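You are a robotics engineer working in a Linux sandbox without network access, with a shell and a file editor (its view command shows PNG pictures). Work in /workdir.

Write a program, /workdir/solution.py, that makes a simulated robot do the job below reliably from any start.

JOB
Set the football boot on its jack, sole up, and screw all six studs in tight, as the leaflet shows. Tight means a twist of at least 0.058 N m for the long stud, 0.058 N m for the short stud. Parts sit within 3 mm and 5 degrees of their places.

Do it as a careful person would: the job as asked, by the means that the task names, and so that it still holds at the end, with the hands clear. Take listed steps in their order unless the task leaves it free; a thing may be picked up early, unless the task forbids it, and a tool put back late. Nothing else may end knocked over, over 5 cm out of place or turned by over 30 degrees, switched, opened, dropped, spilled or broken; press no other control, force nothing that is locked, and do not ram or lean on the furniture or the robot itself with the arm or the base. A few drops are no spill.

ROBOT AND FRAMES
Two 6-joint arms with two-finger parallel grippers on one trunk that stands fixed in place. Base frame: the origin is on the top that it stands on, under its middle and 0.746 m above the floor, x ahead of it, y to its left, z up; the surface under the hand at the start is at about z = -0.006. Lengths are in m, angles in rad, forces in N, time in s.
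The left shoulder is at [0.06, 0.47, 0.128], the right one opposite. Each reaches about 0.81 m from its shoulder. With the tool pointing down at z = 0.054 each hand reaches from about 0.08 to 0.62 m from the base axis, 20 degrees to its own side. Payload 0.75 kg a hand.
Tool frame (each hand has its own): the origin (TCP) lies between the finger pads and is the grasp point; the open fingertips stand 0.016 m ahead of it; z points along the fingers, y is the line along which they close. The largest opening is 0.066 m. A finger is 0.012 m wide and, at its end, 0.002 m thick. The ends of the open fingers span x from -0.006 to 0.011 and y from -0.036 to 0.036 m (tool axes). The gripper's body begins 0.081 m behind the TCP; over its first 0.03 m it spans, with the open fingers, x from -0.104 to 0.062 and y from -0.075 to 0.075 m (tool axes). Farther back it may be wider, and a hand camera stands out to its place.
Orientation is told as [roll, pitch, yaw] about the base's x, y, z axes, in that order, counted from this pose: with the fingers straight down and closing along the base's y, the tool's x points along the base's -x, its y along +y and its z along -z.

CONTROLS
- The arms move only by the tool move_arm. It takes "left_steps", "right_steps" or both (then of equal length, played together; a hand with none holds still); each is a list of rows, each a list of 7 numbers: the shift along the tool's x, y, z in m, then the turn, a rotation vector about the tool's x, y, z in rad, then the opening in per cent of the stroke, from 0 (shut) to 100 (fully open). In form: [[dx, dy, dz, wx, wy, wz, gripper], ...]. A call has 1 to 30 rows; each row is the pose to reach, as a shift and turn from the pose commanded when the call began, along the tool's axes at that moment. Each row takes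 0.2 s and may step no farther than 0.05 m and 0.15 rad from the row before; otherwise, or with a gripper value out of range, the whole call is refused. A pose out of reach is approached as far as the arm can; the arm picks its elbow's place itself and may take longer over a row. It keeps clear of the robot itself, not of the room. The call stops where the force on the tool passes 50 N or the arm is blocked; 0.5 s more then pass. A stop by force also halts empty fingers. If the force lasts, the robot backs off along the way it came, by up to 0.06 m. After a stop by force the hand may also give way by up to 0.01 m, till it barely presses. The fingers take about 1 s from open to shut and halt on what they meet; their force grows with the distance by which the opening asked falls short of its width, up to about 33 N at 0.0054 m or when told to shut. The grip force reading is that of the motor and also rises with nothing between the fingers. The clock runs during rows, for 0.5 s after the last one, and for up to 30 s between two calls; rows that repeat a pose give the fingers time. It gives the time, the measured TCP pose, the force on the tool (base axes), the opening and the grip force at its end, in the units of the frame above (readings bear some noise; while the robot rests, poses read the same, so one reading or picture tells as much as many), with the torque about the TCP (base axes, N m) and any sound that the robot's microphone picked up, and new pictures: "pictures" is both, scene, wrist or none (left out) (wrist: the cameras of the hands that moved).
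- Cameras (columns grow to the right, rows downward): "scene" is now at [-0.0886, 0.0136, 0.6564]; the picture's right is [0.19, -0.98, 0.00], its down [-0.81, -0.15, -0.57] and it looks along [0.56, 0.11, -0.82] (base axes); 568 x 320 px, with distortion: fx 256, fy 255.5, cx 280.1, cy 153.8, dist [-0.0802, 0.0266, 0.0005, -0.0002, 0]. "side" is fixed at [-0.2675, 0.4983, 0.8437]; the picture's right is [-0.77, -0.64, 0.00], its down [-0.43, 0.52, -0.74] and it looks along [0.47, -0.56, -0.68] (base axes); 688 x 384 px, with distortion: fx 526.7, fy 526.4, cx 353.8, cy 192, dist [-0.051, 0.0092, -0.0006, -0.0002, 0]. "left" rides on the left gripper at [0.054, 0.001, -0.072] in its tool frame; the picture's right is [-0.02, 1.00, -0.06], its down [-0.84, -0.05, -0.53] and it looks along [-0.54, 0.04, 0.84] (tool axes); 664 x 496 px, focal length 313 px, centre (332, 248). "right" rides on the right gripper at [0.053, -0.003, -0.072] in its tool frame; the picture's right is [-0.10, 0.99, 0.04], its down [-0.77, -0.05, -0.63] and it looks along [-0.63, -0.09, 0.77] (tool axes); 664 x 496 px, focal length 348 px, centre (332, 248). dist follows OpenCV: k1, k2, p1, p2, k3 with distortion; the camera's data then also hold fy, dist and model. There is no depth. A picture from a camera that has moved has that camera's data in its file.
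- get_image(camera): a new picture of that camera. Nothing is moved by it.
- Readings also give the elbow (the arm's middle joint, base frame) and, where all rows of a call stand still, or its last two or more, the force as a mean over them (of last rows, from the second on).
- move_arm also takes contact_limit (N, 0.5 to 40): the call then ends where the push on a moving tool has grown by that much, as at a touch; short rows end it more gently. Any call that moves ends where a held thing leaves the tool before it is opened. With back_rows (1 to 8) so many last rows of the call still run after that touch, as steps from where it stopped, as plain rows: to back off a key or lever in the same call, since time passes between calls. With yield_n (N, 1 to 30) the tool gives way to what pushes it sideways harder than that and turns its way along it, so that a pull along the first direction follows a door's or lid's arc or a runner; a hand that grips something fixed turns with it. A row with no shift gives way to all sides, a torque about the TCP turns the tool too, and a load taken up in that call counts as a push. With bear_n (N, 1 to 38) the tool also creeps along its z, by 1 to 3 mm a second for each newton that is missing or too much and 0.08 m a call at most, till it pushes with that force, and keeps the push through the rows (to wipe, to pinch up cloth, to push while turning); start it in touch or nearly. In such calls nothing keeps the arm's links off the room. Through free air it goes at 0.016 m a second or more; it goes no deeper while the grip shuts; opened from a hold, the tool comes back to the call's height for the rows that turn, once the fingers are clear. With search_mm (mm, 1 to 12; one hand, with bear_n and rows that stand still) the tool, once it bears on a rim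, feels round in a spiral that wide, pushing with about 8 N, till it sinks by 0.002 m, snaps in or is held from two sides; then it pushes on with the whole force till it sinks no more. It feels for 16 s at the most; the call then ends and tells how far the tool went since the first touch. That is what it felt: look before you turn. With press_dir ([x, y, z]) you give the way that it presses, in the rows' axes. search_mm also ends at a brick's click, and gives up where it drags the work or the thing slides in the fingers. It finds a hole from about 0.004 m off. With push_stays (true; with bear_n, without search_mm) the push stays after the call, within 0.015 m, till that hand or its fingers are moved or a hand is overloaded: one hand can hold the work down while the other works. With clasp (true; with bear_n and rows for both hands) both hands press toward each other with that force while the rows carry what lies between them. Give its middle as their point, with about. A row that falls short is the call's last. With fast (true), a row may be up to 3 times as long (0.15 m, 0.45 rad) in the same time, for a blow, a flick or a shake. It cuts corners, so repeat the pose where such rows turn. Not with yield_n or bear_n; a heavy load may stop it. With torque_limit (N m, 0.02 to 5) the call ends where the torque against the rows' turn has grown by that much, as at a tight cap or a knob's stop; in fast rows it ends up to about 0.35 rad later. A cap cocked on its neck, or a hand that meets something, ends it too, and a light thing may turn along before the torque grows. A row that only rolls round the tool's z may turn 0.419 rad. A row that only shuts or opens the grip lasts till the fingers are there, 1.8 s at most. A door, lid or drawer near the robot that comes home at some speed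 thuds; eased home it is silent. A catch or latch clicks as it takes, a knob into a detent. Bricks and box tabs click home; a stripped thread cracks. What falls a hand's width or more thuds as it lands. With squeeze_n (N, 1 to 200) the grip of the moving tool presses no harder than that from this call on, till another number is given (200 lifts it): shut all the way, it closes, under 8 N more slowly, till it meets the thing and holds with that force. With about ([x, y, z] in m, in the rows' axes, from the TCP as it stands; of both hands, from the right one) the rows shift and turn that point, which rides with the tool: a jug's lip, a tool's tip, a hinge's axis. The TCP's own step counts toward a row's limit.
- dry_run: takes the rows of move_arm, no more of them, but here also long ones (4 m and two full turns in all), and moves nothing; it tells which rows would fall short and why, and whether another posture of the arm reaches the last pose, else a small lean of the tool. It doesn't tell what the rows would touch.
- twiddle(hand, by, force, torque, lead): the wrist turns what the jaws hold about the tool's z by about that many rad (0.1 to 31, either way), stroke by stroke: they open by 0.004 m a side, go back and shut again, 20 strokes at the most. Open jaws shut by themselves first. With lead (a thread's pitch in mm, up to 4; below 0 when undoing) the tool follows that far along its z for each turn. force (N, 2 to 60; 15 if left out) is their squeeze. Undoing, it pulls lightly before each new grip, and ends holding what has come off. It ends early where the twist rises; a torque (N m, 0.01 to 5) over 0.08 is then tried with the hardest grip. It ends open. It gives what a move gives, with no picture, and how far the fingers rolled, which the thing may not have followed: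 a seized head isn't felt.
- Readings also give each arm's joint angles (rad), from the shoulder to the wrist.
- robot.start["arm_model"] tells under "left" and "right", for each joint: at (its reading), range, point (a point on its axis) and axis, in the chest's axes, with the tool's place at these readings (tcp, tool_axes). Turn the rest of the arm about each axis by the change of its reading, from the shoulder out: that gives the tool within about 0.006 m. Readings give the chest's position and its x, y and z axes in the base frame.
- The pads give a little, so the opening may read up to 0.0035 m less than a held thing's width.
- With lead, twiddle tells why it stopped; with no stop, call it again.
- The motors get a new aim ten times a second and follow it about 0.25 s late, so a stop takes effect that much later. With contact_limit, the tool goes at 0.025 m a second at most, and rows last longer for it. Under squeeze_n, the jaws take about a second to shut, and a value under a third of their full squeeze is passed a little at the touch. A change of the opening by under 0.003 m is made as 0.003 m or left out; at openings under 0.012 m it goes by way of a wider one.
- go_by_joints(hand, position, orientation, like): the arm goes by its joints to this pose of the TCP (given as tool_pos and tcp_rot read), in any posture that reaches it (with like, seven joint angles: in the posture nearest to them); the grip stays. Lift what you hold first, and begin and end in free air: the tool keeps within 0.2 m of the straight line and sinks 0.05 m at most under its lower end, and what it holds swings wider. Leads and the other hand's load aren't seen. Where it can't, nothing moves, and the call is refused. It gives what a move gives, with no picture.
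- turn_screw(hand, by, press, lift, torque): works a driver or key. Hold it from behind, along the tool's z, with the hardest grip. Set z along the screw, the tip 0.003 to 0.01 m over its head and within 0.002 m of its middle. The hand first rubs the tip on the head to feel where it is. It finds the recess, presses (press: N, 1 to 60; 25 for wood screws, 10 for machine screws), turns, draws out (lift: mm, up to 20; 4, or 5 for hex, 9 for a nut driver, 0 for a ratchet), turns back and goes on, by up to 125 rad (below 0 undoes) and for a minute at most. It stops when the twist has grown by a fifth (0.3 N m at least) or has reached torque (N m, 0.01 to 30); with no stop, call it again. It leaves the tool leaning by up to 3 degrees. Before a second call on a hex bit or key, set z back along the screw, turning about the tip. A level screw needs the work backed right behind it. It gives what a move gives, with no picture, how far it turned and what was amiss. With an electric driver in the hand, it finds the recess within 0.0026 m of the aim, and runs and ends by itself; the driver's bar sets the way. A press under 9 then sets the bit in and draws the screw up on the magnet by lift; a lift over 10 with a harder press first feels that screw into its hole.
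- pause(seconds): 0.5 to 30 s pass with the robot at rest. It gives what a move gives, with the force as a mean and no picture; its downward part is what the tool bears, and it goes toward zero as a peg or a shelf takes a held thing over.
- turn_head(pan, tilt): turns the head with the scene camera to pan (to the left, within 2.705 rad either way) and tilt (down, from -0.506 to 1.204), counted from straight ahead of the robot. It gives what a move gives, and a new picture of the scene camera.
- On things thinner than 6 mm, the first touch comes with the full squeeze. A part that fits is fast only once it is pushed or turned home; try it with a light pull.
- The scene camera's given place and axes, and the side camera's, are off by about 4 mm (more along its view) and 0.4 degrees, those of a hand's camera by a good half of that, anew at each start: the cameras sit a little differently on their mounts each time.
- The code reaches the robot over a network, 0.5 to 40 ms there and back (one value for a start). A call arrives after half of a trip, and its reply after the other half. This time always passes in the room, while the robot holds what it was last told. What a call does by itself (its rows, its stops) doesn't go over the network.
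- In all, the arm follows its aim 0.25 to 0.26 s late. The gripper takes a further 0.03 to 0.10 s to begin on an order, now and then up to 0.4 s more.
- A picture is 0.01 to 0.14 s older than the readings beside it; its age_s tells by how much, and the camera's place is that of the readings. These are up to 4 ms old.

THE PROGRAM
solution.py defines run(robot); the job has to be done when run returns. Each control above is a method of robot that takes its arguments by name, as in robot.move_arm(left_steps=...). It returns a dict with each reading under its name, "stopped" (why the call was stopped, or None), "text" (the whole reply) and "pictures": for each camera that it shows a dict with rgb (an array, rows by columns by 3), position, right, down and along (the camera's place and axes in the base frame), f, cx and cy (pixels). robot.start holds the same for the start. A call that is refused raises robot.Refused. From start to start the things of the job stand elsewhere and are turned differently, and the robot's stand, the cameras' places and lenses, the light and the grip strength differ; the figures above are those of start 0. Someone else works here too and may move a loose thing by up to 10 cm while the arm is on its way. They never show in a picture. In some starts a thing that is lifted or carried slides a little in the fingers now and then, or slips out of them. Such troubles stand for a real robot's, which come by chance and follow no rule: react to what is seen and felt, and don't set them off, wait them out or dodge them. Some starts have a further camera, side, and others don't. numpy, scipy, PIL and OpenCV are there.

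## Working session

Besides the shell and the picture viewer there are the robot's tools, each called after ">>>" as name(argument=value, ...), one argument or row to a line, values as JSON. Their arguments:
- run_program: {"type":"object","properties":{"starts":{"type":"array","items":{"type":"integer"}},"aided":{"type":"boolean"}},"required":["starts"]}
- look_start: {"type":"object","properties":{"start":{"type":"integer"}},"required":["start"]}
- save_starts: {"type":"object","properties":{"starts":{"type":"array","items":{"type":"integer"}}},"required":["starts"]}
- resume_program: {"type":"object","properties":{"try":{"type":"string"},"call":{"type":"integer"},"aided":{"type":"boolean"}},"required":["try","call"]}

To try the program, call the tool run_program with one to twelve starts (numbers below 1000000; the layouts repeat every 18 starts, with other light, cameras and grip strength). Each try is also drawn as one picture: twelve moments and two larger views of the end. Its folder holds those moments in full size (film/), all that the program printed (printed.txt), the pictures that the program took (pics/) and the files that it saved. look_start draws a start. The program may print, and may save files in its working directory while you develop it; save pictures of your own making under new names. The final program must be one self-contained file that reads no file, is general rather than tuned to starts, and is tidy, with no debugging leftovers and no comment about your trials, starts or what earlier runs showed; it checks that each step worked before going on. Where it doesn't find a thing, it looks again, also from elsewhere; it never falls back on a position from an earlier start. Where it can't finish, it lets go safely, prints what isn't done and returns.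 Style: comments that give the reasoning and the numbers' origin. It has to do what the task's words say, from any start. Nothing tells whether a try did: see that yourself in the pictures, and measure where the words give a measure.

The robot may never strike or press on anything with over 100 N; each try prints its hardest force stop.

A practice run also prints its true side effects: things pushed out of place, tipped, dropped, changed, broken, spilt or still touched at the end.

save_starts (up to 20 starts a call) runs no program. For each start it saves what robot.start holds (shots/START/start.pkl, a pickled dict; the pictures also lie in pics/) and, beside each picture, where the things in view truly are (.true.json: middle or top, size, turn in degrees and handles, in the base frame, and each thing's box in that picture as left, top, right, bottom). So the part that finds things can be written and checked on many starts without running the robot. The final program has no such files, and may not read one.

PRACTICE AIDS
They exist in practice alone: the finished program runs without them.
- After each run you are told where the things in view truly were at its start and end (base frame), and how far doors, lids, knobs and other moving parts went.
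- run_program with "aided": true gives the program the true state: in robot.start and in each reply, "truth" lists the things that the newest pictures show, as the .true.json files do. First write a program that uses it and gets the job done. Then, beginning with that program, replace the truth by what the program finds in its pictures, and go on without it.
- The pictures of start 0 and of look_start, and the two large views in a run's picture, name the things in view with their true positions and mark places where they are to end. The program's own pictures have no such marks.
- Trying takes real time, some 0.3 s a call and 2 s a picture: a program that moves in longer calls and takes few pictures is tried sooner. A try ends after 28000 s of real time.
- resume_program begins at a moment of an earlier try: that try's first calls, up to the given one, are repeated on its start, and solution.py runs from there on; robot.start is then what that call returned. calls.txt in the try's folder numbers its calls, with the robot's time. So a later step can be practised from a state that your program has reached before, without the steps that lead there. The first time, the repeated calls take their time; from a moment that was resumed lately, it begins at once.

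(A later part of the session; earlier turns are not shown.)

```bash
cd /workdir && cat src/70_workshop.py src/80_mount.py src/90_run.py dev/dbg.py
```

```text
# -------------------------------------------------------------- the workshop

class Workshop:
    """The robot, all that it knows of the things before it, and its ways of looking."""

    def __init__(self, robot):
        self.robot = robot
        self.left, self.right = self.arms = [Arm(robot, side, self.obstacles)
                                             for side in ("left", "right")]
        self.left.other, self.right.other = self.right, self.left
        self.brackets = {arm: View(robot.start["pictures"][arm.side], arm).bracket
                         for arm in self.arms}
        self.bench = Bench(self.arms)
        self.boot = None        # the boot's pose while it rests somewhere
        self.seated = False     # whether it was last seen sitting on its jack
        self.studs = []         # those that lie or stand at a known place
        self.in_hand = None     # the stud that is being carried

    def nearest_arm(self, place):
        """The arm to look or work at a place with; the other one makes way."""
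        arm = min(self.arms, key=lambda arm: length(place - SHOULDER[arm.side])
                  + 0.3 * length(place - arm.tool[:3, 3]))
        arm.other.park()
        return arm

    def furniture(self):
        boot = [] if self.boot is None else boot_solids(self.boot, self.bench.mm)
        return self.bench.solids() + boot

    def things(self, but=None):
        return self.furniture() + [stud.solid() for stud in self.studs if stud is not but]

    def obstacles(self, arm):
        return self.things() + arm.other.solids(arm.other.q)

    def picture(self, arm):
        return View(self.robot.get_image(camera=arm.side)["pictures"][arm.side], arm)

    def overview(self, pan=0.0, tilt=0.98):
        return View(self.robot.turn_head(pan=pan, tilt=tilt)["pictures"]["scene"])

    def viewpoints(self, arm, target, distances, slant, count=500, toward=-UP):
        """Reachable tool poses, with their joints, from which the camera has the target a
        little beyond its fingertips, looking at most `slant` off the given direction."""
        eye = self.brackets[arm][:3, 3]
        sight = axes_from([0.005, 0, 0.02] - eye, [1, 0, 0])
        middle = axes_from(toward, [1, 0.1, 0.1])
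        found = []
        for _ in range(count):
            side, spin = RANDOM.uniform(-math.pi, math.pi, 2)
            looking = middle @ rot_z(side) @ rot_y(slant * RANDOM.uniform() ** 0.7) @ rot_z(spin)
            tool = pose(looking @ sight.T, target - RANDOM.uniform(*distances) * looking[:, 2])
            tool = tool @ shift(-eye)
            q = joints_for(arm.side, tool)
            if in_range(q):
                found.append((tool, q))
        return found

    def in_sight(self, arm, tool, points, solids):
        """Which points the hand's camera would see from this tool pose, fingers open."""
        camera = tool @ self.brackets[arm]
        x, y, z = carry(inverse(camera), points).T
        # Above the fingertips the whole width is free, below them only the gap.
        framed = (np.abs(y) < 0.58 * z) & (np.abs(x) < np.where(y < -0.25 * z, 0.8, 0.25) * z)
        return framed & ~solids.hide(camera[:3, 3], points)

    def look_at(self, arm, points, distances, slant=0.7, toward=-UP):
        """A picture of these points from a clear viewpoint: near, square on and easy to reach."""
        arm.opening = OPEN
        solids, balls = arm.surroundings()
        hiding, target = Solids(self.furniture()), points.mean(0)

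        def cost(choice):
            tool, q = choice
            sight = target - carry(tool, self.brackets[arm][:3, 3])
            return (10 * (1 - self.in_sight(arm, tool, points, hiding).mean()) + 20 * length(sight)
                    + 2 * angle_between(sight, toward) + 0.5 * length(q - arm.q) + awkwardness(q))

        for tool, q in sorted(self.viewpoints(arm, target, distances, slant, 1500, toward), key=cost):
            if arm.clearance(q, solids, balls) > arm.margin:
                arm.travel(tool)
                return self.picture(arm)
        raise Trouble(f"the {arm.side} hand has nowhere to look from")

    def calibrate(self, arm, wanted=6):
        """Look at holes and bolts from very different postures and solve for the arm's errors."""
        bench, taken, views = self.bench, [], []
        for attempt in range(wanted + 6):
            marks = bench.landmarks(bench.numbers) + MM * UP
            solids, balls = arm.surroundings()

            def worth(choice):
                tool, q = choice
                seen = self.in_sight(arm, tool, marks, solids)
                novelty = min((length((q - other) * [2, 2, 1.5, 1, 1, 0.5]) for other in taken),
                              default=-length(q - arm.q))
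                return 3 * seen[:6].all() + 0.2 * seen.sum() + novelty - awkwardness(q)

            choices = [choice for part in (0.15, 0.35, 0.5) for choice in self.viewpoints(
                arm, between(bench.rack, bench.jack, part)[:3, 3], (0.2, 0.4), 0.85)]
            # Till it is calibrated, the hand may be 15 mm and 8 degrees from where it is read.
            tool, q = next((choice for choice in sorted(choices, key=worth, reverse=True)
                            if arm.clearance(choice[1], solids, balls) > arm.margin + 0.015),
                           (None, None))
            if tool is None:
                continue
            arm.travel(tool)
            taken.append(q)
            view = self.picture(arm)
            if bench.note_holes(view, 0.2 if len(views) < 2 else 0.08):
                bench.solve()
                holes = bench.sightings[view]
                bench.note_landmarks(view, 12, solids)
                bench.sightings[view] = holes | bench.sightings[view]
                bench.solve()
                views.append(view)
            if len(views) == wanted:
                arm.margin = 0.015
                return views
        raise Trouble(f"the {arm.side} hand's camera does not make out the rack's holes")

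    def get_bearings(self):
        """Find jack, rack and leaflet and calibrate both arms; gives the pictures taken."""
        for arm in self.arms:
            arm.park()
        for pan, tilt in ((0, 0.98), (-0.3, 0.9), (0.3, 1.05)):
            overview = self.overview(pan, tilt)
            if self.bench.find_roughly(overview) and self.bench.find_leaflet(overview):
                break
        if self.bench.numbers is None:
            raise Trouble("jack and rack are not to be seen")
        self.boot = find_standing_boot([overview], self.bench)[0]
        views = []
        for arm in (self.right, self.left):
            arm.other.park()
            views += self.calibrate(arm)
        for reach in (6, 2):
            for view in views:
                self.bench.note_landmarks(view, reach, Solids(self.furniture()))
            miss = self.bench.solve(6)
        if miss > 0.8:
            raise Trouble("the arms' calibration does not agree with the pictures")
        return views + [overview]


# ------------------------------------------------------- mounting the boot
# No wrist can turn the boot right over above the table. So one hand lifts it by its last and
# holds it sideways, and the other takes it by the waist from the sole's side and sets it down.

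def seat_pose(bench):
    return bench.jack @ pose(np.diag([1.0, -1, -1]), np.r_[PIN[:2], SEAT + LAST_TOP] * bench.mm)


def boot_grips(x, z, depth, tilts, mm):
    """Tool poses in the boot's frame that close across it, with the fingertips `depth` beyond
    the point x, z; each comes with its lean from the square grip."""
    return [(abs(math.sin(tilt)), pose(rot_y(tilt) @ rot_z(flip), np.array([x, 0, z]) * mm)
             @ shift((depth * mm - 0.016) * UP)) for tilt in tilts for flip in (0, math.pi)]


def last_grips(mm):
    return boot_grips(22, LAST_TOP - 2, 12, math.pi + np.array([0, -0.25, 0.25]), mm)


def waist_grips(mm):
    return boot_grips(21, 5, 30, np.arange(-0.75, 0.1, 0.15), mm)


def backed(tool, by):
    return tool @ shift(-by * UP)


def locate_boot(shop):
    """Look at the standing boot from above; gives the arm that looked and its picture."""
    bench = shop.bench
    for _ in range(3):
        if shop.boot is None:
            for arm in shop.arms:
                arm.park()
            shop.boot = find_standing_boot([shop.overview()], bench)[0]
        arm = shop.nearest_arm(shop.boot[:3, 3])
        ends = np.array([(-45, 0, 70), (0, 0, 85), (140, 0, 35), (90, 45, 35), (90, -35, 35)])
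        view = shop.look_at(arm, carry(shop.boot, ends * bench.mm), (0.27, 0.36), 0.4)
        expected = shop.boot
        shop.boot, fit = find_standing_boot([view], bench)
        note("boot", fit, length((shop.boot - expected)[:3, 3]))
        if fit < 0.6:
            shop.boot = None
        elif length((shop.boot - expected)[:3, 3]) < 0.03:
            return view
    raise Trouble("the boot is not to be seen standing on the table")


def lift_boot(shop):
    arm, mm = shop.left, shop.bench.mm
    views = [locate_boot(shop)]
    solids, balls = Solids(shop.bench.solids()), padded(hand_balls(OPEN), 0.1)
    choice = cheapest((lean + arm.effort([shop.boot @ grip, raised(shop.boot @ grip, 0.06)],
                                         solids, balls), grip) for lean, grip in last_grips(mm))
    if choice is None:
        raise Trouble("the boot's last is out of reach")
    grip, = choice
    shop.right.park()
    arm.opening = OPEN
    arm.travel(backed(shop.boot @ grip, 0.05))
    expected = shop.boot
    shop.boot, fit = find_standing_boot(views + [shop.picture(arm)], shop.bench)
    note("boot close", fit, length((shop.boot - expected)[:3, 3]))
    if fit < 0.6 or length((shop.boot - expected)[:3, 3]) > 0.01:
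        raise Trouble("the boot is no longer where it was seen")
    arm.line(shop.boot @ grip)
    arm.settle(shop.boot @ grip, within=2 * MM)
    if not 0.021 < arm.grip(0) < 0.03:
        arm.grip(OPEN)
        raise Trouble("the fingers did not close on the last")
    arm.hold(inverse(arm.tool) @ shop.boot, boot_balls(mm))
    shop.boot = None
    arm.line(raised(arm.tool, 0.05), 0.008)


def seating_grip(shop):
    """The squarest grip on the waist with which the right hand reaches the jack."""
    seat, solids = seat_pose(shop.bench), Solids(shop.bench.solids())
    choice = cheapest((3 * lean + shop.right.effort(
        [seat @ grip, raised(seat @ grip, 0.05), backed(seat @ grip, 0.06)], solids,
        padded(hand_balls(OPEN), 0.05)), grip) for lean, grip in waist_grips(shop.bench.mm))
    if choice is None:
        raise Trouble("the jack is out of reach")
    return choice[0]


def meeting_place(shop, take):
    """A pose for the boot, on its side and as low as can be, that suits both arms."""
    giver, taker = shop.arms
    solids, hand = Solids(shop.things()), hand_balls(OPEN) + [0, 0, 0, 0.025]
    laden = np.vstack([hand, giver.load + [0, 0, 0, 0.03]])
    choices = []
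    for _ in range(4000):
        way = rot_z(RANDOM.uniform(0, math.pi))[:, 0]
        boot = pose(axes_from(way, np.cross(RANDOM.choice([-1, 1]) * UP, way)),
                    RANDOM.uniform([0.1, -0.1, 0.1], [0.35, 0.25, 0.3]))
        tool = giver.placing(boot)
        cost = 8 * boot[2, 3] + taker.effort([boot @ take, backed(boot @ take, 0.08)], solids, hand)
        if cost < math.inf:
            choices.append((cost + giver.effort([tool, backed(tool, 0.05)], solids, laden), boot))
    choice = cheapest(choices)
    if choice is None:
        raise Trouble("the hands have no room to pass the boot")
    return choice[0]


def take_boot(shop, boot):
    """Grip the boot, which is at this pose, by its waist with the right hand."""
    arm, mm, take = shop.right, shop.bench.mm, seating_grip(shop)
    arm.opening = OPEN
    arm.travel(backed(boot @ take, 0.06))
    expected = boot
    boot, fit = track_sole(shop.picture(arm), boot, mm, None)
    note("nearer", fit, (inverse(expected) @ boot)[:3, 3] * 1e3)
    if fit < 0.25:
        raise Trouble("the sole is no longer where it was seen")
    arm.settle(backed(boot @ take, 0.045), within=1.5 * MM, along=5 * MM)
    arm.line(boot @ take, 0.01)
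    arm.settle(boot @ take, within=2 * MM, along=3 * MM)
    if not 0.046 < arm.grip(0) < 0.06:
        arm.grip(OPEN)
        arm.line(backed(arm.tool, 0.06))
        raise Trouble("the fingers did not close on the boot's waist")
    arm.hold(inverse(arm.tool) @ boot, boot_balls(mm))
    shop.boot = None


def pass_boot(shop):
    (giver, taker), mm = shop.arms, shop.bench.mm
    giver.travel(giver.placing(meeting_place(shop, seating_grip(shop))), 0.8)
    expected = giver.tool @ giver.held
    view = shop.look_at(taker, carry(expected, SOCKETS * mm), (0.16, 0.24), 0.7, expected[:3, 2])
    boot = find_sole(view, expected, mm, 0.03)
    if boot is None:
        raise Trouble("the sole of the lifted boot is not to be seen")
    note("passing", (inverse(expected) @ boot)[:3, 3] * 1e3, turn_of(inverse(expected) @ boot))
    giver.hold(inverse(giver.tool) @ boot, boot_balls(mm))
    take_boot(shop, boot)
    giver.grip(OPEN)
    giver.line(backed(giver.tool, 0.05))


def see_held_boot(shop, arm):
    """The boot may have slid or pivoted in the fingers."""
    boot = find_sole(shop.picture(arm), arm.tool @ arm.held, shop.bench.mm, 0.025)
    note("held", boot is not None and (inverse(arm.tool @ arm.held) @ boot)[:3, 3] * 1e3,
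         boot is not None and turn_of(inverse(arm.tool @ arm.held) @ boot))
    if boot is not None:
        arm.hold(inverse(arm.tool) @ boot, boot_balls(shop.bench.mm))


def seat_boot(shop):
    """Feel the last's hole onto the pin: it is too narrow for the arm to hit by sight."""
    arm, mm, seat = shop.right, shop.bench.mm, seat_pose(shop.bench)
    pin_length = (PIN[2] - SEAT) * mm
    shop.left.park()
    see_held_boot(shop, arm)
    arm.travel(arm.placing(raised(seat, 0.05)), 0.8)
    # The search finds the hole from 4 mm off; later tries begin that far round the first.
    for aside in np.vstack([np.zeros(3), ring(4.5 * MM, 0, 5)]):
        see_held_boot(shop, arm)
        hole = carry(arm.held, LAST_TOP * mm * UP)
        above = arm.placing(raised(seat @ shift(aside), pin_length + 3 * MM))
        arm.line(raised(above, 0.006), 0.006)
        arm.settle(above, hole)
        # The rows' axes are those of the tool as it is read.
        down = [float(part) for part in -arm.as_read[2, :3]]
        arm.send([arm.command] * 5, bear_n=5, search_mm=5, press_dir=down)
        off = carry(inverse(seat) @ arm.tool, hole) - LAST_TOP * mm * UP
        note("searched", off * 1e3)
        if -off[2] < pin_length / 3 and length(off[:2]) < 0.012:
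            shop.boot = seat
            arm.grip(OPEN)
            arm.line(backed(arm.tool, 0.06), 0.01)
            return
        arm.line(raised(above, 0.015), 0.006)
    raise Trouble("the boot does not go onto the pin")


def check_seat(shop):
    """Look for the sole over the jack; gives the boot's pose if it is there, seated or not."""
    mm, seat = shop.bench.mm, seat_pose(shop.bench)
    arm = shop.nearest_arm(seat[:3, 3])
    view = shop.look_at(arm, carry(seat, (SOCKETS - UP) * mm), (0.17, 0.25), 0.5)
    hiding = Solids(shop.bench.solids() + [stud.solid() for stud in shop.studs])
    # Studs hide the sockets, which alone tell a tilt; the outline then has to fit a level sole.
    boot = find_sole(view, seat, mm, 0.03)
    boot, fit = track_sole(view, seat if boot is None else boot, mm, hiding)
    off = inverse(seat) @ boot
    note("seated", view.no, fit, off[:3, 3] * 1e3, turn_of(off))
    # Anywhere but down on the pin, the boot is off by far more than the camera errs.
    shop.seated = fit > 0.35 and length(off[:3, 3]) < 0.006 and length(turn_of(off)) < 0.07
    return boot if fit > 0.35 else None


def mount_boot(shop):
    """Go on from wherever the boot is: on the table, in either hand or askew on the jack."""
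    if shop.left.held is None and shop.right.held is None:
        on_table = shop.boot is not None and shop.boot[2, 2] > 0
        boot = None if on_table else check_seat(shop)
        if boot is None:
            shop.boot = shop.boot if on_table else None
            lift_boot(shop)
        else:
            shop.boot = boot
            if shop.seated:
                return
            shop.left.park()
            take_boot(shop, boot)
    if shop.right.held is None:
        pass_boot(shop)
    seat_boot(shop)
    boot = check_seat(shop)
    if not shop.seated:
        raise Trouble("the boot does not sit on its jack")
    shop.boot = pose(axes_from(-UP, boot[:3, 0]), boot[:3, 3])


# ------------------------------------------------------------------ the job

def clear_jack(shop):
    """Lay out the studs that the boot would cover, or that lie awkwardly."""
    find_missing(shop)
    settled = []
    for _ in range(20):
        stud = next((stud for stud in shop.studs if stud not in settled), None)
        if stud is None:
            break
        if is_handy(shop, stud) or not move_stud(shop, stud):
            settled.append(stud)
        else:
            find_missing(shop)


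def take_stock(shop):
    """After a mishap: fingers that meet have lost their load; a stud still held is laid down."""
    for arm in shop.arms:
        if not arm.opening and arm.grip(0) < 0.003:
            arm.grip(ASTRIDE)
            shop.in_hand = None
        if shop.in_hand and arm.held is not None:
            lay_down(shop, arm)


def keep_trying(shop, step, *arguments, tries=8):
    for left in reversed(range(tries)):
        try:
            take_stock(shop)
            return step(shop, *arguments)
        except (Trouble, shop.robot.Refused) as trouble:
            note("TROUBLE", trouble)
            if not left:
                raise


def work(shop):
    if not shop.seated:
        keep_trying(shop, clear_jack)
        checkpoint(shop, "cleared")
        keep_trying(shop, mount_boot)
    for kind in KINDS[sum(stud.tight for stud in shop.studs):]:
        checkpoint(shop, "next stud")
        keep_trying(shop, fit_stud, kind)
    for arm in shop.arms:
        arm.park()
    print("done")


def run(robot):
    shop = Workshop(robot)
    survey(shop, shop.get_bearings())
    checkpoint(shop, "surveyed")
    work(shop)

# ---- development only
import pickle, time, traceback, sys
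np.set_printoptions(precision=2,suppress=True,linewidth=200)
_LOG=open('log.txt','w'); _T0=time.time(); _PICS=[]; _N=[0]; TRUTH=[None]
def say(*a): print('%4d %4.0f'%(_N[0],time.time()-_T0),*a,file=_LOG,flush=True)
class Spy:
    def __init__(s,r): s.r=r; s.start=r.start; s.Refused=r.Refused; TRUTH[0]=r.start.get('truth')
    def __getattr__(s,n):
        def f(**k):
            r=getattr(s.r,n)(**k); _N[0]+=1
            if r.get('truth'): TRUTH[0]=r['truth']
            ex=[l for l in r['text'].split('\n') if not l.startswith(('left_','right_','chest','head','time','truth','taken','pictures','scene','left:','right:','stops so far')) and 'joints allow' not in l]
            if ex and n!='get_image': say('   !',n,[e[:110] for e in ex],*[(h,r[h+'_tool_pos'],r[h+'_joint angles']) for h in ('left','right') if h+'_steps' in k and 'bear_n' not in k])
            return r
        return f
_vi=View.__init__
def _vinit(s,picture,arm=None):
    _vi(s,picture,arm); s.no=len(_PICS); cv2.imwrite('v%03d.png'%s.no,s.rgb[...,::-1])
    _PICS.append(dict(pic={k:v for k,v in picture.items() if k!='rgb'},side=arm and arm.side,reply=arm and {k:v for k,v in arm.reply.items() if k not in('pictures','truth')},errors=arm and arm.errors.copy(),truth=TRUTH[0],call=_N[0],boot=_W[0].__dict__.get('boot') if _W else None,held=arm and arm.held,studs=[dict(x.__dict__) for x in _W[0].__dict__.get('studs',[])] if _W else []))
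View.__init__=_vinit
def near(p,name=''):
    if not TRUTH[0]: return None
    t=min([t for t in TRUTH[0] if name in t['name']] or TRUTH[0],key=lambda t:length(np.array(t['centre'])-p)); return t['name'][:5],t['centre'],t['yaw'],t['tilt']
def dump(w,name='state.pkl'):
    pickle.dump(dict(pics=_PICS,errors=[a.errors for a in w.arms],numbers=w.bench.numbers,guess=w.bench.guess,leaflet=w.bench.leaflet,boot=w.boot,brackets=[w.brackets[a] for a in w.arms],
        sight={v.no:s for v,s in w.bench.sightings.items()},offs=[w.bench.camera_offsets[a] for a in w.arms],studs=[dict(s.__dict__) for s in w.studs]),open(name,'wb'))
import copy,io,shutil,os
class _P(pickle.Pickler):
    def persistent_id(s,o):
        if isinstance(o,Spy): return 'robot'
        if isinstance(o,type) and o.__name__ in globals() and globals()[o.__name__] is o and o.__module__==View.__module__: return 'class '+o.__name__
def save(w,tag=''):
    """checkpoint of the whole Workshop, to resume from this call"""
    keep=w.bench.sightings; w.bench.sightings={}
    with open('cp%d.pkl'%_N[0],'wb') as f: _P(f).dump(w)
    w.bench.sightings=keep; say('checkpoint',_N[0],tag); dump(w)
def restore(robot,run,call):
    spy=Spy(robot)
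    class U(pickle.Unpickler):
        def persistent_load(s,i): return spy if i=='robot' else globals()[i[6:]]
    w=U(open('/workdir/runs/%s/cp%d.pkl'%(run,call),'rb')).load(); _N[0]=call; _W.append(w)
    for a in w.arms:
        old=a.q_read; a.read(robot.start); say('restored',a.side,(a.q_read-old)*1e3)
    return w
def told(a): r=a.reply; s=a.side; return 'w%.1f g%.0f F%s T%s %s'%(a.width*1e3,r[s+'_grip_force'],np.round(r[s+'_wrist_force'],1),np.round(r[s+'_wrist_torque'],2),r['stopped'] or '')
def tboot():
    t=[t for t in TRUTH[0] or [] if 'boot' in t['name']]; return t and (t[0]['centre'],t[0]['yaw'],t[0]['tilt'])
def _fmt(a):
    if isinstance(a,(float,np.floating)): return '%.3f'%a
    if isinstance(a,Stud): return 'est y%d t%d | truth %s'%(np.degrees(heading(a.frame[:3,2] if a.frame[2,2]<.95 else a.frame[:3,0])),np.degrees(math.acos(np.clip(a.frame[2,2],-1,1))),near(a.place))
    if isinstance(a,Arm): return told(a)+' sag'+str(np.round(a.sag*1e3))
    return a
def note(*a):
    say(*map(_fmt,a))
    if _PICS: _PICS[-1].setdefault('note',[]).append([dict(x.__dict__) if isinstance(x,Stud) else x for x in a if not isinstance(x,(Arm,Exception))])
def checkpoint(w,tag): save(w,tag)
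_W=[]; _wi=Workshop.__init__
def _winit(s,r): _W.append(s); _wi(s,r)
Workshop.__init__=_winit
_run=run
def run(robot):
    try: _run(Spy(robot))
    except Exception: say(traceback.format_exc()); print(traceback.format_exc()[-300:])
    dump(_W[0])
```

```bash
cd /workdir && cat src/84_fetch.py src/86_screw.py
```

```text
# ------------------------------------------------ finding and fetching studs

KINDS = ["short"] * 4 + ["long"] * 2        # for each socket, in the leaflet's order
ASTRIDE = 0.027                             # the opening round a stud: 5 mm to spare on each side
PUSHING = 0.006                             # makes the two tips one square pusher
HOVER = 0.025
CATCH = 0.25                                # the turn with which the thread takes hold


def make_out(views, place, bench):
    """The stud that best explains these pictures of a place, with its fit and lead."""
    for kind in DOME:
        stud = Stud(kind, shift(place), bench.mm)
        fit, lead = stud.fit_resting(views, bench.ground(place))
        if colour_kind(views[0], stud.place) == kind:
            return stud, fit, lead
    return stud, 0, 0


def inspect(shop, place):
    """Look closely at a place, from more sides while in doubt; tells if a stud was found."""
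    bench, arm = shop.bench, shop.nearest_arm(place)
    views, toward = [], -UP
    for _ in range(3):
        view = shop.look_at(arm, place + ring(0.012, 0.008, 8), (0.13, 0.3), 0.9, toward)
        for known in shop.studs:
            view.mask(carry(known.frame, stud_creases(known.kind)[0] * known.mm))
        if not views:
            place = next((spot for spot in likely_places([view], bench, Solids(shop.things()))
                          if length((spot - place)[:2]) < 0.02), place)
        views.append(view)
        # Studs fit by 0.8 to 1.7; corners of other things by under 0.7, and in one view only.
        stud, fit, lead = make_out(views, place, bench)
        note("inspect", view.no, stud.kind, fit, stud.place * 1e3, stud, lead)
        if fit < 0.45 or (fit > 0.85 and lead > 0.15 and bench.ground(place) == bench.ground(stud.place)):
            break
        place, toward = stud.place, 0.7 * rot_z(2.1) @ unit((place - view.eye) * [1, 1, 0]) - UP
    if fit > 0.7:
        shop.studs.append(stud)
    return fit > 0.7


def wide_views(shop):
    """Fresh pictures of the whole table: from the head, and from a hand over each part."""
    for arm in shop.arms:
        arm.opening = OPEN
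        arm.park()
    views = [shop.overview()]
    for y in (0.22, 0.03, -0.14, -0.32):
        for x in (0.16, 0.36):
            place = np.array([x, y, shop.bench.table + 0.02]) + RANDOM.uniform(-0.03, 0.03, 3) * [1, 1, 0]
            views.append(shop.look_at(shop.nearest_arm(place), place + ring(0.05, 0, 8), (0.3, 0.42)))
    return views


def survey(shop, views):
    """Inspect the likeliest places in these pictures till all studs are known."""
    in_vain = 0
    for place in likely_places(views, shop.bench, Solids(shop.furniture())):
        if len(shop.studs) == len(KINDS) or in_vain == 3:
            break
        if all(length((place - stud.place)[:2]) > 0.012 for stud in shop.studs if stud.socket is None):
            in_vain += not inspect(shop, place)


def find_missing(shop):
    if len(shop.studs) < len(KINDS):
        survey(shop, wide_views(shop))


def pinch(frame, axes, opening):
    """The tool pose, in a stud's frame, that has it as deep between the fingers as the ground
    lets it: the fingertips stay 1 mm above what the stud lies on."""
    grip = pose(axes) @ shift([-0.003, 0, -0.0105])
    tool = frame @ grip
    tips = carry(tool, np.vstack([finger_points(opening, sign)[:6] for sign in (1, -1)]))
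    too_low = frame[2, 3] - (FLAT - 1.2) * MM - tips[:, 2].min()
    return backed(grip, max(0, too_low) / max(0.3, -tool[2, 2]))


def side_grip(frame, slant, lean=0.0, flip=0.0):
    """A pinch across the hexagon, the fingers `slant` off the stem's direction and leaning
    sideways by `lean`. Unless it is flipped, the camera is on the dome's side."""
    sine, cosine = math.sin(slant), math.cos(slant)
    axes = rot_z(lean) @ axes_from([0, -sine, -cosine], [0, -cosine, sine]) @ rot_z(flip)
    return pinch(frame, axes, ASTRIDE)


def pick_effort(arm, tool, solids, opening=ASTRIDE):
    """What it costs to come down to this pose: more where there is little room."""
    tools = [tool, raised(tool, HOVER)]
    cost = arm.effort(tools, solids, padded(hand_balls(opening), 0.04))
    if cost < math.inf:
        roomy = padded(hand_balls(opening + 0.005), 0.12)
        cost = min(cost + 1, arm.effort([raised(tool, 1.5 * MM)], solids, roomy))
    return cost


def stud_in(shop, socket, spin):
    """The pose of a stud whose tip is just at a socket's mouth."""
    mouth = shop.boot @ shift(SOCKETS[socket] * shop.bench.mm)
    return mouth @ pose(rot_y(math.pi) @ rot_z(spin), TIP * shop.bench.mm * UP)


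def peeking(tool):
    """Up and back from a socket, so that the camera sees it over the held stud."""
    return shift(0.024 * UP - 0.027 * unit(tool[:3, 2] * [1, 1, 0])) @ tool


def best_spin(shop, arm, socket, grip, solids):
    """The cost and the side from which a stud in this grip is best brought to a socket."""
    balls, choices = padded(hand_balls(ASTRIDE), 0.12), []
    for spin in np.radians(np.arange(0, 360, 12)):
        tool, turned = (stud_in(shop, socket, spin - by) @ grip for by in (0, CATCH))
        choices.append((arm.effort([tool, turned, raised(tool, HOVER), peeking(tool)], solids, balls),
                        spin))
    return min(choices)


def direct_plans(shop, stud, sockets):
    """Rows of cost, stud, arm, grip and socket: the ways to take it straight to a socket."""
    solids, plans = Solids(shop.things(but=stud)), []
    for arm, slant in itertools.product(shop.arms, np.radians([30, 40, 47, 55, 63, 72, 80])):
        grips = [(3 * abs(lean), side_grip(stud.frame, slant, lean)) for lean in (0, -0.2, 0.2)]
        cost, grip = min(((extra + pick_effort(arm, stud.frame @ grip, solids), grip)
                          for extra, grip in grips), key=lambda choice: choice[0])
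        if cost < math.inf:
            # About 55 degrees shares the turn out well and lets the camera see the stud's tilt.
            cost += 2 * abs(slant - 0.96)
            plans += [(cost + best_spin(shop, arm, socket, grip, solids)[0], stud, arm, grip, socket)
                      for socket in sockets]
    return plans


def any_grips(frame):
    """Rows of extra cost, grip and opening, for merely moving a stud."""
    upright = angle_between(frame[:3, 2], UP)
    grips = [(abs(slant - upright) + 3 * abs(lean), side_grip(frame, slant, lean, flip), ASTRIDE)
             for slant in np.radians(np.arange(30, 151, 15)) for lean in (0, -0.2, 0.2)
             for flip in (0, math.pi)]
    if abs(upright - math.pi / 2) < 0.2:
        # End to end, for a stud that lies along an edge.
        grips += [(1 + abs(lean), pinch(frame, rot_z(lean) @ axes_from([0, -1, 0], [way, 0, 0]), 0.034),
                   0.034) for lean in np.arange(-0.75, 0.8, 0.25) for way in (1, -1)]
    return grips


def pick_stud(shop, stud, arm, grip, opening=ASTRIDE):
    arm.other.park()
    arm.opening = opening
    arm.travel(raised(stud.frame @ grip, HOVER))
    view = shop.picture(arm)
    shop.studs.remove(stud)
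    before = stud.frame
    fit = stud.find_again(view)
    rival = Stud(stud.kind, stud.frame, stud.mm).fit_resting([view], shop.bench.ground(stud.place))[0]
    frame = stud.frame
    note("pick", view.no, arm.side, stud.kind, fit, (frame - before)[:3, 3] * 1e3, rival, stud)
    if fit < max(0.45, rival - 0.3):
        raise Trouble(f"a {stud.kind} stud no longer lies as it was seen")
    arm.line(raised(frame @ grip, 0.004), 0.005)
    miss = arm.settle(frame @ grip, inverse(grip)[:3, 3], 0.8 * MM, MM)
    width = arm.grip(0)
    note("gripped", miss * 1e3, width)
    if not 0.012 < width < opening - 0.008:
        arm.grip(opening)
        arm.line(raised(arm.tool, HOVER))
        raise Trouble(f"the fingers did not close on the {stud.kind} stud")
    arm.hold(inverse(grip), stud.balls())
    shop.in_hand = stud
    arm.line(raised(arm.tool, HOVER), 0.006)


def free_place(shop, arm, grip, opening):
    """Where a stud in this grip can be laid so that it is easy to fetch later."""
    bench = shop.bench
    solids = Solids(shop.things() + boot_solids(seat_pose(bench), bench.mm))
    places = grid(np.arange(0.12, 0.45, 0.025), np.arange(-0.36, 0.36, 0.025), [0.0]).reshape(-1, 3)
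    places[:, 2] = bench.table + FLAT * bench.mm
    around = np.vstack([ring(radius, 0, 12) for radius in (0.01, 0.025, 0.04)])
    for place in sorted(places, key=lambda place: length(place - arm.tool[:3, 3])):
        if solids.distance(place + around).min() < 0.006:
            continue
        choices = []
        for way in np.radians(np.arange(0, 360, 30)):
            frame = pose(rot_z(way) @ turn([math.pi / 2, 0, 0]), place)
            later = min(max(pick_effort(taker, frame @ side_grip(frame, slant), solids)
                            for slant in (0.82, 1.1)) for taker in shop.arms)
            if later < 0.5:
                choices.append((later + pick_effort(arm, frame @ grip, solids, opening), frame))
        choice = cheapest(choice for choice in choices if choice[0] < 1.6)
        if choice:
            return choice[0]
    raise Trouble("there is no free place to lay a stud")


def lay_down(shop, arm):
    stud, grip, opening = shop.in_hand, inverse(arm.held), arm.width + 0.012
    lying = pose(turn([math.pi / 2, 0, 0]))
    shallow = pinch(lying, grip[:3, :3], opening)
    stud.frame = free_place(shop, arm, shallow, opening)
    tool = max(stud.frame @ grip, stud.frame @ shallow, key=lambda tool: tool[2, 3])
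    arm.travel(raised(tool, HOVER))
    arm.line(raised(tool, 0.004), 0.005)
    arm.settle(tool, arm.held[:3, 3], tries=2)
    arm.grip(opening)
    shop.in_hand = None
    arm.line(raised(arm.tool, 0.04), 0.006)
    inspect(shop, stud.place)


def nudge(shop, stud):
    """Push a stud that the fingers cannot get round into the open, with their tips nearly shut."""
    others, everything = Solids(shop.things(but=stud)), Solids(shop.things())
    balls = padded(hand_balls(PUSHING), 0.06) + [0, 0, 0, 1.2 * MM]
    around = np.vstack([ring(radius, 0, 12) for radius in (0.012, 0.02, 0.03)])
    choices = []
    for way in ring(1):
        track = stud.place + np.outer(np.linspace(0, 0.03, 7), way)
        gaps = others.distance(track)
        cramped = np.mean(others.distance(track[-1] + around) < 0.004)
        for _ in range(80 if gaps.min() > gaps[0] - MM else 0):
            height, aside, lean = RANDOM.uniform([-0.006, -0.003, 0], [0.0045, 0.003, 1.1])
            axes = (turn(lean ** 2 * RANDOM.choice(ring(1))) @ axes_from(-UP, way)
                    @ rot_z(RANDOM.integers(4) * math.pi / 2))
            tool = pose(axes, stud.place + height * UP + aside * np.cross(UP, way))
            start, end = (shift(by * way) @ tool @ shift([-0.003, 0, -0.016]) for by in (-0.02, 0.018))
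            for arm in shop.arms:
                cost = arm.effort([start, raised(start, HOVER)], everything, balls)
                if cost < math.inf:
                    cost += arm.effort(straight(start, end, 0.005) + [raised(end, HOVER)], others, balls)
                    choices.append((cost + 8 * cramped + 100 * (height + abs(aside)) + lean ** 2,
                                    arm, start, end, track[-1]))
    choice = cheapest(choices)
    if choice is None:
        return False
    arm, start, end, place = choice
    arm.other.park()
    arm.opening = PUSHING
    arm.travel(raised(start, HOVER))
    arm.line(raised(start, 0.004), 0.005)
    arm.settle(start, 0.016 * UP, along=MM)
    shop.studs.remove(stud)
    arm.line(end, 0.003)
    note("nudged", arm.side, (end - start)[:3, 3] * 1e3, (arm.tool - end)[:3, 3] * 1e3, start[:3, 2], stud)
    arm.line(raised(end, HOVER), 0.006)
    inspect(shop, place)
    return True


def move_stud(shop, stud):
    """Get a stud that is hard to fetch to where it is easier; tells whether it was reached."""
    solids = Solids(shop.things(but=stud))
    choice = cheapest((extra + pick_effort(arm, stud.frame @ grip, solids, opening), arm, grip, opening)
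                      for extra, grip, opening in any_grips(stud.frame) for arm in shop.arms)
    if choice is None:
        return nudge(shop, stud)
    pick_stud(shop, stud, *choice)
    lay_down(shop, choice[0])
    return True


def is_handy(shop, stud):
    """Whether it can be taken with ease to any of its sockets once the boot is on the jack."""
    standing, shop.boot = shop.boot, seat_pose(shop.bench)
    sockets = {socket for socket, kind in enumerate(KINDS) if kind == stud.kind}
    reached = {plan[-1] for plan in direct_plans(shop, stud, sockets) if plan[0] < 2.5}
    shop.boot = standing
    return reached == sockets


# ------------------------------------------------------- screwing a stud in

TIGHT = 0.058               # N m, as the job asks
PITCH = 1.0                 # mm a turn
STROKE = 5 * math.pi / 3    # five flats, so that the fingers meet flats again after going back
SPINNING = 0.024            # the opening that clears the corners


def see_socket(shop, view, socket, more=(), **options):
    """Follow the boot, which has some play on its jack; gives where the socket's mouth is."""
    hiding = Solids(shop.bench.solids() + [stud.solid() for stud in [*shop.studs, *more]])
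    boot, fit = track_sole(view, shop.boot, shop.bench.mm, hiding, **options)
    note("socket", view.no, fit, (carry(boot, SOCKETS[socket] * shop.bench.mm) - carry(shop.boot, SOCKETS[socket] * shop.bench.mm)) * 1e3)
    if fit < 0.3:
        shop.seated = False
        raise Trouble("the sole is not to be seen where it should be")
    return boot, carry(boot, SOCKETS[socket] * shop.bench.mm)


def see_held_stud(stud, arm, view):
    """The stud may have slid or pivoted; the fingers only keep it midway between them."""
    frame = view.tool @ arm.held
    shifts = [[0.5 * MM], [1.5 * MM]] * axes_from(frame[:3, 3] - view.eye, view.tool[:3, 1])[:, :2].T
    turns = np.array([0.15 * frame[:3, 2], 0.08 * view.tool[:3, 1]])
    slid, fit = stud.refine(view, frame, shifts, turns[:1])
    pivoted, better = stud.refine(view, slid, shifts, turns)
    # Seen nearly end on, a tilt hardly shows, so it has to earn its place.
    stud.frame = pivoted if better > fit + 0.03 else slid
    note("in hand", view.no, fit, better, (inverse(frame) @ stud.frame)[:3, 3] * 1e3, turn_of(inverse(frame) @ pivoted), stud)
    arm.hold(inverse(view.tool) @ stud.frame, stud.balls())


def tip_to_mouth(shop, arm, socket, **options):
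    """From the held stud's tip to the socket's mouth, in the axes of the line of sight."""
    stud, view = shop.in_hand, shop.picture(arm)
    see_held_stud(stud, arm, view)
    mouth = see_socket(shop, view, socket, [stud], **options)[1]
    return (mouth - carry(stud.frame, TIP * stud.mm * UP)) @ axes_from(mouth - view.eye, UP)


def is_caught(shop, arm, socket):
    """A caught stud is seen on its socket's axis. In doubt, a short pull takes the boot along."""
    before, pressing = tip_to_mouth(shop, arm, socket), arm.command
    note("caught?", before * 1e3)
    if length(before[:2]) < 1.5 * MM:
        return True
    tool = arm.tool
    arm.line(raised(arm.tool, 0.005), 0.002, free=False)
    parted = length(tip_to_mouth(shop, arm, socket, depth=3 * MM) - before)
    note("pulled", parted * 1e3, (arm.tool - tool)[:3, 3] * 1e3)
    if parted < 2.5 * MM:
        arm.send([pressing] * 2)
    return parted < 2.5 * MM


def start_stud(shop, arm, socket):
    """Stand the held stud in a socket, turn it till the thread has caught it, and let go."""
    stud, solids = shop.in_hand, Solids(shop.things())
    # The socket's lead-in takes a tip that is a millimetre or two off; later tries go round.
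    for aside in np.vstack([np.zeros((2, 3)), ring(1.5 * MM, 0, 3)]):
        cost, spin = best_spin(shop, arm, socket, inverse(arm.held), solids)
        if cost == math.inf:
            break
        arm.travel(peeking(arm.placing(stud_in(shop, socket, spin))))
        view = shop.picture(arm)
        see_held_stud(stud, arm, view)
        shop.boot, mouth = see_socket(shop, view, socket, [stud])
        spin = min(spin + np.arange(-0.6, 0.61, 0.05), key=lambda spin: length(
            turn_of(inverse(stud.frame) @ stud_in(shop, socket, spin))))
        tool, turned = (shift(aside) @ arm.placing(stud_in(shop, socket, spin - by))
                        for by in (0, CATCH))
        tip = carry(arm.held, TIP * stud.mm * UP)
        arm.line(raised(tool, 0.016), 0.008)
        arm.line(raised(tool, 0.008), 0.003)
        miss = arm.settle(raised(tool, 0.005), tip, 0.6 * MM, MM)
        # The mouth's height is known to 2 mm; the soft arm turns the rest into a few newtons.
        arm.line(raised(tool, -0.005), 0.0015, free=False)
        note("down", miss * 1e3, (carry(arm.tool, tip) - mouth) * 1e3, arm)
        arm.through(straight(raised(tool, -0.005), raised(turned, -0.005), 1, 0.04), free=False)
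        note("turned", (carry(arm.tool, tip) - mouth) * 1e3, arm)
        if is_caught(shop, arm, socket):
            stud.frame, stud.socket = stud_in(shop, socket, spin - CATCH), socket
            shop.studs.append(stud)
            shop.in_hand = None
            arm.grip(ASTRIDE)
            arm.line(raised(backed(arm.tool, 0.01), 0.02), 0.006)
            return
        arm.line(raised(tool, HOVER), 0.006, free=False)
    raise Trouble(f"the thread does not catch the {stud.kind} stud")


def at_roll(arm, tool, angle):
    """The same tool pose, but with the last joint at this angle."""
    return tool @ pose(rot_z(angle - joints_for(arm.side, tool)[5]))


def over(stud, height):
    """The tool along a standing stud with its fingertips at this height over the stud's middle."""
    return stud.frame @ pose(np.diag([1.0, -1, -1]), (height + 0.016) * UP)


def turning_arm(shop, stud):
    solids, balls = Solids(shop.furniture()), padded(hand_balls(SPINNING), 0.05)
    choice = cheapest((arm.effort([at_roll(arm, over(stud, height), angle) for height in (0, 0.02)
                                   for angle in np.linspace(-2.3, 2.3, 7)], solids, balls)
                       + length(arm.tool[:3, 3] - stud.place), arm) for arm in shop.arms)
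    if choice is None:
        raise Trouble("neither hand has room to turn over a stud")
    choice[0].other.park()
    return choice[0]


def from_both_sides(shop, stud, arm):
    arm.opening = OPEN
    first = 0.6 if arm.q[5] > -1 else -2.4
    arm.travel(at_roll(arm, over(stud, DOME[stud.kind][1] * stud.mm + 0.008), first))
    view = shop.picture(arm)
    arm.roll(-3 if first > 0 else 3)
    return view, shop.picture(arm)


def see_standing_stud(shop, stud, views):
    """Measure the stud in two opposite views; gives the gap that is left under its flange."""
    boots, mouths = zip(*(see_socket(shop, view, stud.socket) for view in views))
    mouth = crossing(views, mouths)
    shop.boot = shift(mouth - mouths[1]) @ boots[1]
    trials = []
    for spin in np.radians(np.arange(0, 60, 10)):
        for sunk in np.arange(-1, 7, 1.5) * MM:
            frame = raised(stud_in(shop, stud.socket, spin), -sunk)
            trials.append((sum(stud.scorer(view, frame, MM)(frame[None])[0] for view in views), frame))
    fits = max(([stud.refine(view, frame, 0.6 * MM * LEVEL, 0.08 * UP[None]) for view in views]
                for _, frame in sorted(trials, key=lambda trial: trial[0])[-3:]),
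               key=lambda pair: pair[0][1] + pair[1][1])
    stud.frame = pose(between(fits[0][0], fits[1][0], 0.5)[:3, :3],
                      crossing(views, [frame[:3, 3] for frame, _ in fits]))
    gap = stud.place[2] + FOOT * stud.mm - mouth[2]
    note("standing", views[0].no, fits[0][1], fits[1][1], (stud.place - mouth) * 1e3, "gap", gap * 1e3, turn_of(inverse(fits[0][0]) @ fits[1][0])[2], stud)
    if fits[0][1] + fits[1][1] < 0.4:
        shop.studs.remove(stud)
        raise Trouble(f"the {stud.kind} stud does not stand in its socket")
    return gap


def regrip(arm, tool, squeeze):
    """Open, roll back by whole flats, make good the arm's drift and shut again."""
    if not arm.opening:
        arm.grip(SPINNING)
        arm.roll(-math.floor((arm.q[5] + STROKE / 2 + 0.1) / (math.pi / 3)) * math.pi / 3)
    miss = arm.settle(at_roll(arm, tool, arm.q[5]), 0.012 * UP, 1.2 * MM, MM, 3)
    width = arm.grip(0, squeeze)
    note("regrip", miss * 1e3, (arm.tool - tool)[:3, 3] * 1e3, arm)
    if not 0.012 < width < 0.018:
        raise Trouble("the fingers did not close on the standing stud")
    return width


def run_down(arm, tool, angle):
    """Spin a stud in by whole strokes, with a light grip."""
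    while angle > 0.5:
        width = regrip(arm, tool, 10)
        by = min(angle, STROKE / 2 - arm.q[5])
        if arm.roll(by) or abs(arm.width - width) > 2.5 * MM:
            raise Trouble("the fingers came off a stud while turning it")
        angle -= by


def pull_tight(arm, tool):
    """Turn in small steps till the stud stops; gives the twist that it then holds.

    Once it stops, the hexagon prises the fingers apart, and turning on would walk the hand
    off it. The twist is counted from that of the free steps, which is the joint's friction.
    """
    free = []
    for _ in range(4):
        width = regrip(arm, tool, 20)
        while arm.q[5] < STROKE / 2 - 0.2:
            if arm.roll(0.22):
                raise Trouble("the fingers came off a stud while turning it")
            friction = np.median(free + [0.15])
            note("  step", len(free), "%.1f %.2f" % (arm.width * 1e3, arm.twist()))
            if arm.twist() > friction + 0.2 or abs(arm.width - width) > 0.7 * MM:
                readings = [arm.twist()]
                for _ in range(3):
                    arm.roll(0.01)
                    readings.append(arm.twist())
                note("  readings", np.array(readings), friction)
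                if np.mean(readings) > friction + 2 * TIGHT:
                    return np.mean(readings) - friction
            free.append(arm.twist())
    raise Trouble("a stud turns without getting tight")


def tighten(shop, stud):
    arm = turning_arm(shop, stud)
    gap = see_standing_stud(shop, stud, from_both_sides(shop, stud, arm))
    # The fingertips stay 2.5 mm over the boss, and the hexagon sinks between them.
    tool = over(stud, FOOT * stud.mm - gap + 2.5 * MM)
    roll = (joints_for(arm.side, tool)[5] + STROKE / 2) % (math.pi / 3) - STROKE / 2
    tool = at_roll(arm, tool, roll)
    arm.opening = SPINNING
    arm.roll(roll - arm.q[5])
    arm.settle(raised(tool, gap + 0.02), 0.012 * UP, along=4 * MM)
    arm.line(raised(tool, 0.002), 0.005)
    try:
        # The gap is known to some tenths of a millimetre; the rest is for the small steps.
        run_down(arm, tool, 2 * math.pi * (gap / stud.mm - 0.9) / PITCH)
        twist = pull_tight(arm, tool)
    finally:
        arm.grip(ASTRIDE)
        arm.line(raised(arm.tool, HOVER), 0.006)
    gap = see_standing_stud(shop, stud, from_both_sides(shop, stud, arm))
    if gap > MM:
        raise Trouble(f"a {stud.kind} stud binds {gap / MM:.1f} mm above its seat")
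    stud.tight = True
    note("TIGHT", stud.kind, stud.socket, twist)


def fit_stud(shop, kind):
    """Get one more stud of this kind in tight, going on from wherever it is."""
    if not shop.seated:
        mount_boot(shop)
    while not any(stud.socket is not None and not stud.tight for stud in shop.studs):
        loose = [stud for stud in shop.studs if stud.kind == kind and stud.socket is None]
        if not loose:
            find_missing(shop)
            loose = [stud for stud in shop.studs if stud.kind == kind and stud.socket is None]
        empty = [socket for socket, wanted in enumerate(KINDS)
                 if wanted == kind and all(stud.socket != socket for stud in shop.studs)]
        plan = cheapest(plan for stud in loose for plan in direct_plans(shop, stud, empty))
        if plan:
            stud, arm, grip, socket = plan
            note("plan", arm.side, socket, "slant", math.degrees(math.acos(-grip[2, 2])))
            pick_stud(shop, stud, arm, grip)
            start_stud(shop, arm, socket)
        elif any(move_stud(shop, stud) for stud in loose):
            raise Trouble(f"a {kind} stud had to be laid elsewhere first")
        else:
            raise Trouble(f"no {kind} stud lies within reach")
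    checkpoint(shop, "started")
    tighten(shop, next(stud for stud in shop.studs if stud.socket is not None and not stud.tight))
```

```bash
cd /workdir && cat dev/ed.py dev/sum.sh dev/t29.py dev/off.py && python3 dev/t29.py 026 | head -70
```

```text
def sub(f,a,b,n=1):
    f='/workdir/'+f; s=open(f).read(); assert s.count(a)>=1,(f,a)
    assert n==0 or s.count(a)==1,('many',f,a); open(f,'w').write(s.replace(a,b))
def app(f,t): open('/workdir/'+f,'a').write(t)
def cut(f,a,b,new):
    """replace from the start of a up to (not including) b"""
    f='/workdir/'+f; s=open(f).read(); i=s.index(a); j=s.index(b,i+1) if b else len(s); open(f,'w').write(s[:i]+new+s[j:])
#!/bin/bash
for d in /workdir/runs/$1_start*; do echo "== ${d##*/} tight=$(grep -c TIGHT $d/log.txt) $(tail -1 $d/log.txt | cut -c1-10)"; grep -E "TROUBLE|Error|pulled|nudged|thud|  ! " $d/log.txt | grep -v "it sank\|bear" | cut -c1-${2:-150} | head -${3:-8}; done
import glob,numpy as np,sys
np.set_printoptions(precision=2,suppress=True,linewidth=200)
for r in sorted(glob.glob('../runs/%s_*'%sys.argv[1])):
    S=[];cur=[];tails=[]
    for l in open(r+'/log.txt'):
        p=l.split()
        if len(p)<3: continue
        if p[2]=='step': cur.append((float(p[4]),float(p[5])))
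        elif p[2]=='readings' and cur: tails.append(' '.join('%.1f/%d'%(w,t*100) for w,t in cur[-4:])); S.append(np.array(cur[:-4]).reshape(-1,2)); cur=[]
    if S: print(r[17:],*['%d:%.0f+-%.0f<%.0f'%(len(s),s[:,1].mean()*100,s[:,1].std()*100,s[:,1].max()*100) for s in S if len(s)]); print('     ',' | '.join(tails[:4]))
# offline: rebuild a Workshop and its views from a run directory
import sys,pickle,os; sys.path.insert(0,'/workdir')
from sol import *
import sol
np.set_printoptions(precision=2,suppress=True,linewidth=200)
class FakeRobot:
    def __init__(s,start): s.start=start
def load(run,name='state.pkl'):
    d='/workdir/runs/'+run; S=pickle.load(open(d+'/'+name,'rb'))
    w=Workshop(FakeRobot(pickle.load(open('/workdir/shots/0/start.pkl','rb'))))
    for a,e,b,o in zip(w.arms,S['errors'],S['brackets'],S['offs']): a.errors=e; w.brackets[a]=b; w.bench.camera_offsets[a]=o
    w.bench.numbers,w.bench.guess,w.bench.leaflet,w.boot=S['numbers'],S['guess'],S['leaflet'],S['boot']
    V=[]
    for k,p in enumerate(S['pics']):
        arm=p['side'] and getattr(w,p['side'])
        if arm: arm.read(p['reply'])
        f=d+'/v%03d.png'%k
        v=View(dict(p['pic'],rgb=cv2.imread(f)[...,::-1]),arm); v.no=k; v.truth=p['truth']; v.call=p['call']; v.note=p.get('note') or []; v.boot=p.get('boot'); v.held=p.get('held'); v.studs=p.get('studs'); V.append(v)
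    w.bench.sightings={V[k]:s for k,s in S['sight'].items() if k<len(V)}
    return w,V,S
def ortho(v,o,ex,ey,xr,yr,s=4,grid=10,gamma=0.65):
    xs=np.arange(xr[0],xr[1],1/s); ys=np.arange(yr[1],yr[0],-1/s); gx,gy=np.meshgrid(xs,ys)
    P=np.asarray(o)+gx[...,None]*np.asarray(ex)/1e3+gy[...,None]*np.asarray(ey)/1e3; uv=v.project(P).astype(np.float32)-.5
    im=cv2.remap(v.rgb[...,::-1].copy(),uv[...,0],uv[...,1],cv2.INTER_CUBIC); im=(255*(im/255.)**gamma).astype(np.uint8)
    for x in range(int(np.ceil(xr[0]/grid))*grid,xr[1],grid):
        for y in range(int(np.ceil(yr[0]/grid))*grid,yr[1],grid): cv2.drawMarker(im,(int((x-xr[0])*s),int((yr[1]-y)*s)),(0,255,255) if x and y else (0,0,255),0,3)
        if x%(2*grid)==0: cv2.putText(im,str(x),(int((x-xr[0])*s)-8,10),0,0.35,(255,255,255))
    for y in range(int(np.ceil(yr[0]/grid))*grid,yr[1],grid): cv2.putText(im,str(y),(0,int((yr[1]-y)*s)+3),0,0.35,(255,255,255))
    return im
def tile(ims,cols,out='/workdir/dev/v.png'):
    if os.path.exists(out): os.remove(out)
    h=max(i.shape[0] for i in ims); w=max(i.shape[1] for i in ims); M=np.zeros(((len(ims)+cols-1)//cols*h,cols*w,3),np.uint8)
    for k,i in enumerate(ims): M[k//cols*h:k//cols*h+i.shape[0],k%cols*w:k%cols*w+i.shape[1]]=i
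    cv2.imwrite(out,M)
def crop(v,p,half=None,size=240,pts=(),label='',gamma=0.7):
    c=v.project(p); half=half or max(12,0.02*v.pixels_per_m(p)); s=size/2/half
    g=(np.arange(size)+.5)/s-half; uv=(np.stack(np.meshgrid(g,g),-1)+c-.5).astype(np.float32)
    im=cv2.remap(v.rgb[...,::-1].copy(),uv,None,cv2.INTER_CUBIC); im=(255*(im/255.)**gamma).astype(np.uint8)
    for P,col in zip(pts,((255,0,255),(0,255,255),(255,255,0))):
        for u in (v.project(P).reshape(-1,2)-c+half)*s:
            if np.abs(u).max()<5000: cv2.circle(im,(int(u[0]),int(u[1])),0 if len(P)>30 else 2,col,-1)
    cv2.putText(im,'%s %s'%(v.no,label),(2,11),0,0.4,(0,255,255)); return im
def note(*a): pass
sol.note=note
if os.path.exists('/workdir/dev/v.png'): os.remove('/workdir/dev/v.png')
def cp(run,call):
    class U(pickle.Unpickler):
        def persistent_load(s,i): return None if i=='robot' else getattr(sol,i[6:])
    return U(open('/workdir/runs/%s/cp%d.pkl'%(run,call),'rb')).load()
def put(arm,tool):
    q=joints_for(arm.side,tool); arm.q_read=q-Arm.joint_error(q-arm.errors[:6],arm.errors)
def studs_of(S): 
    out=[]
    for d in S:
        s=Stud(d['kind'],d['frame'],d['mm']); s.__dict__.update(d); out.append(s)
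    return out
```

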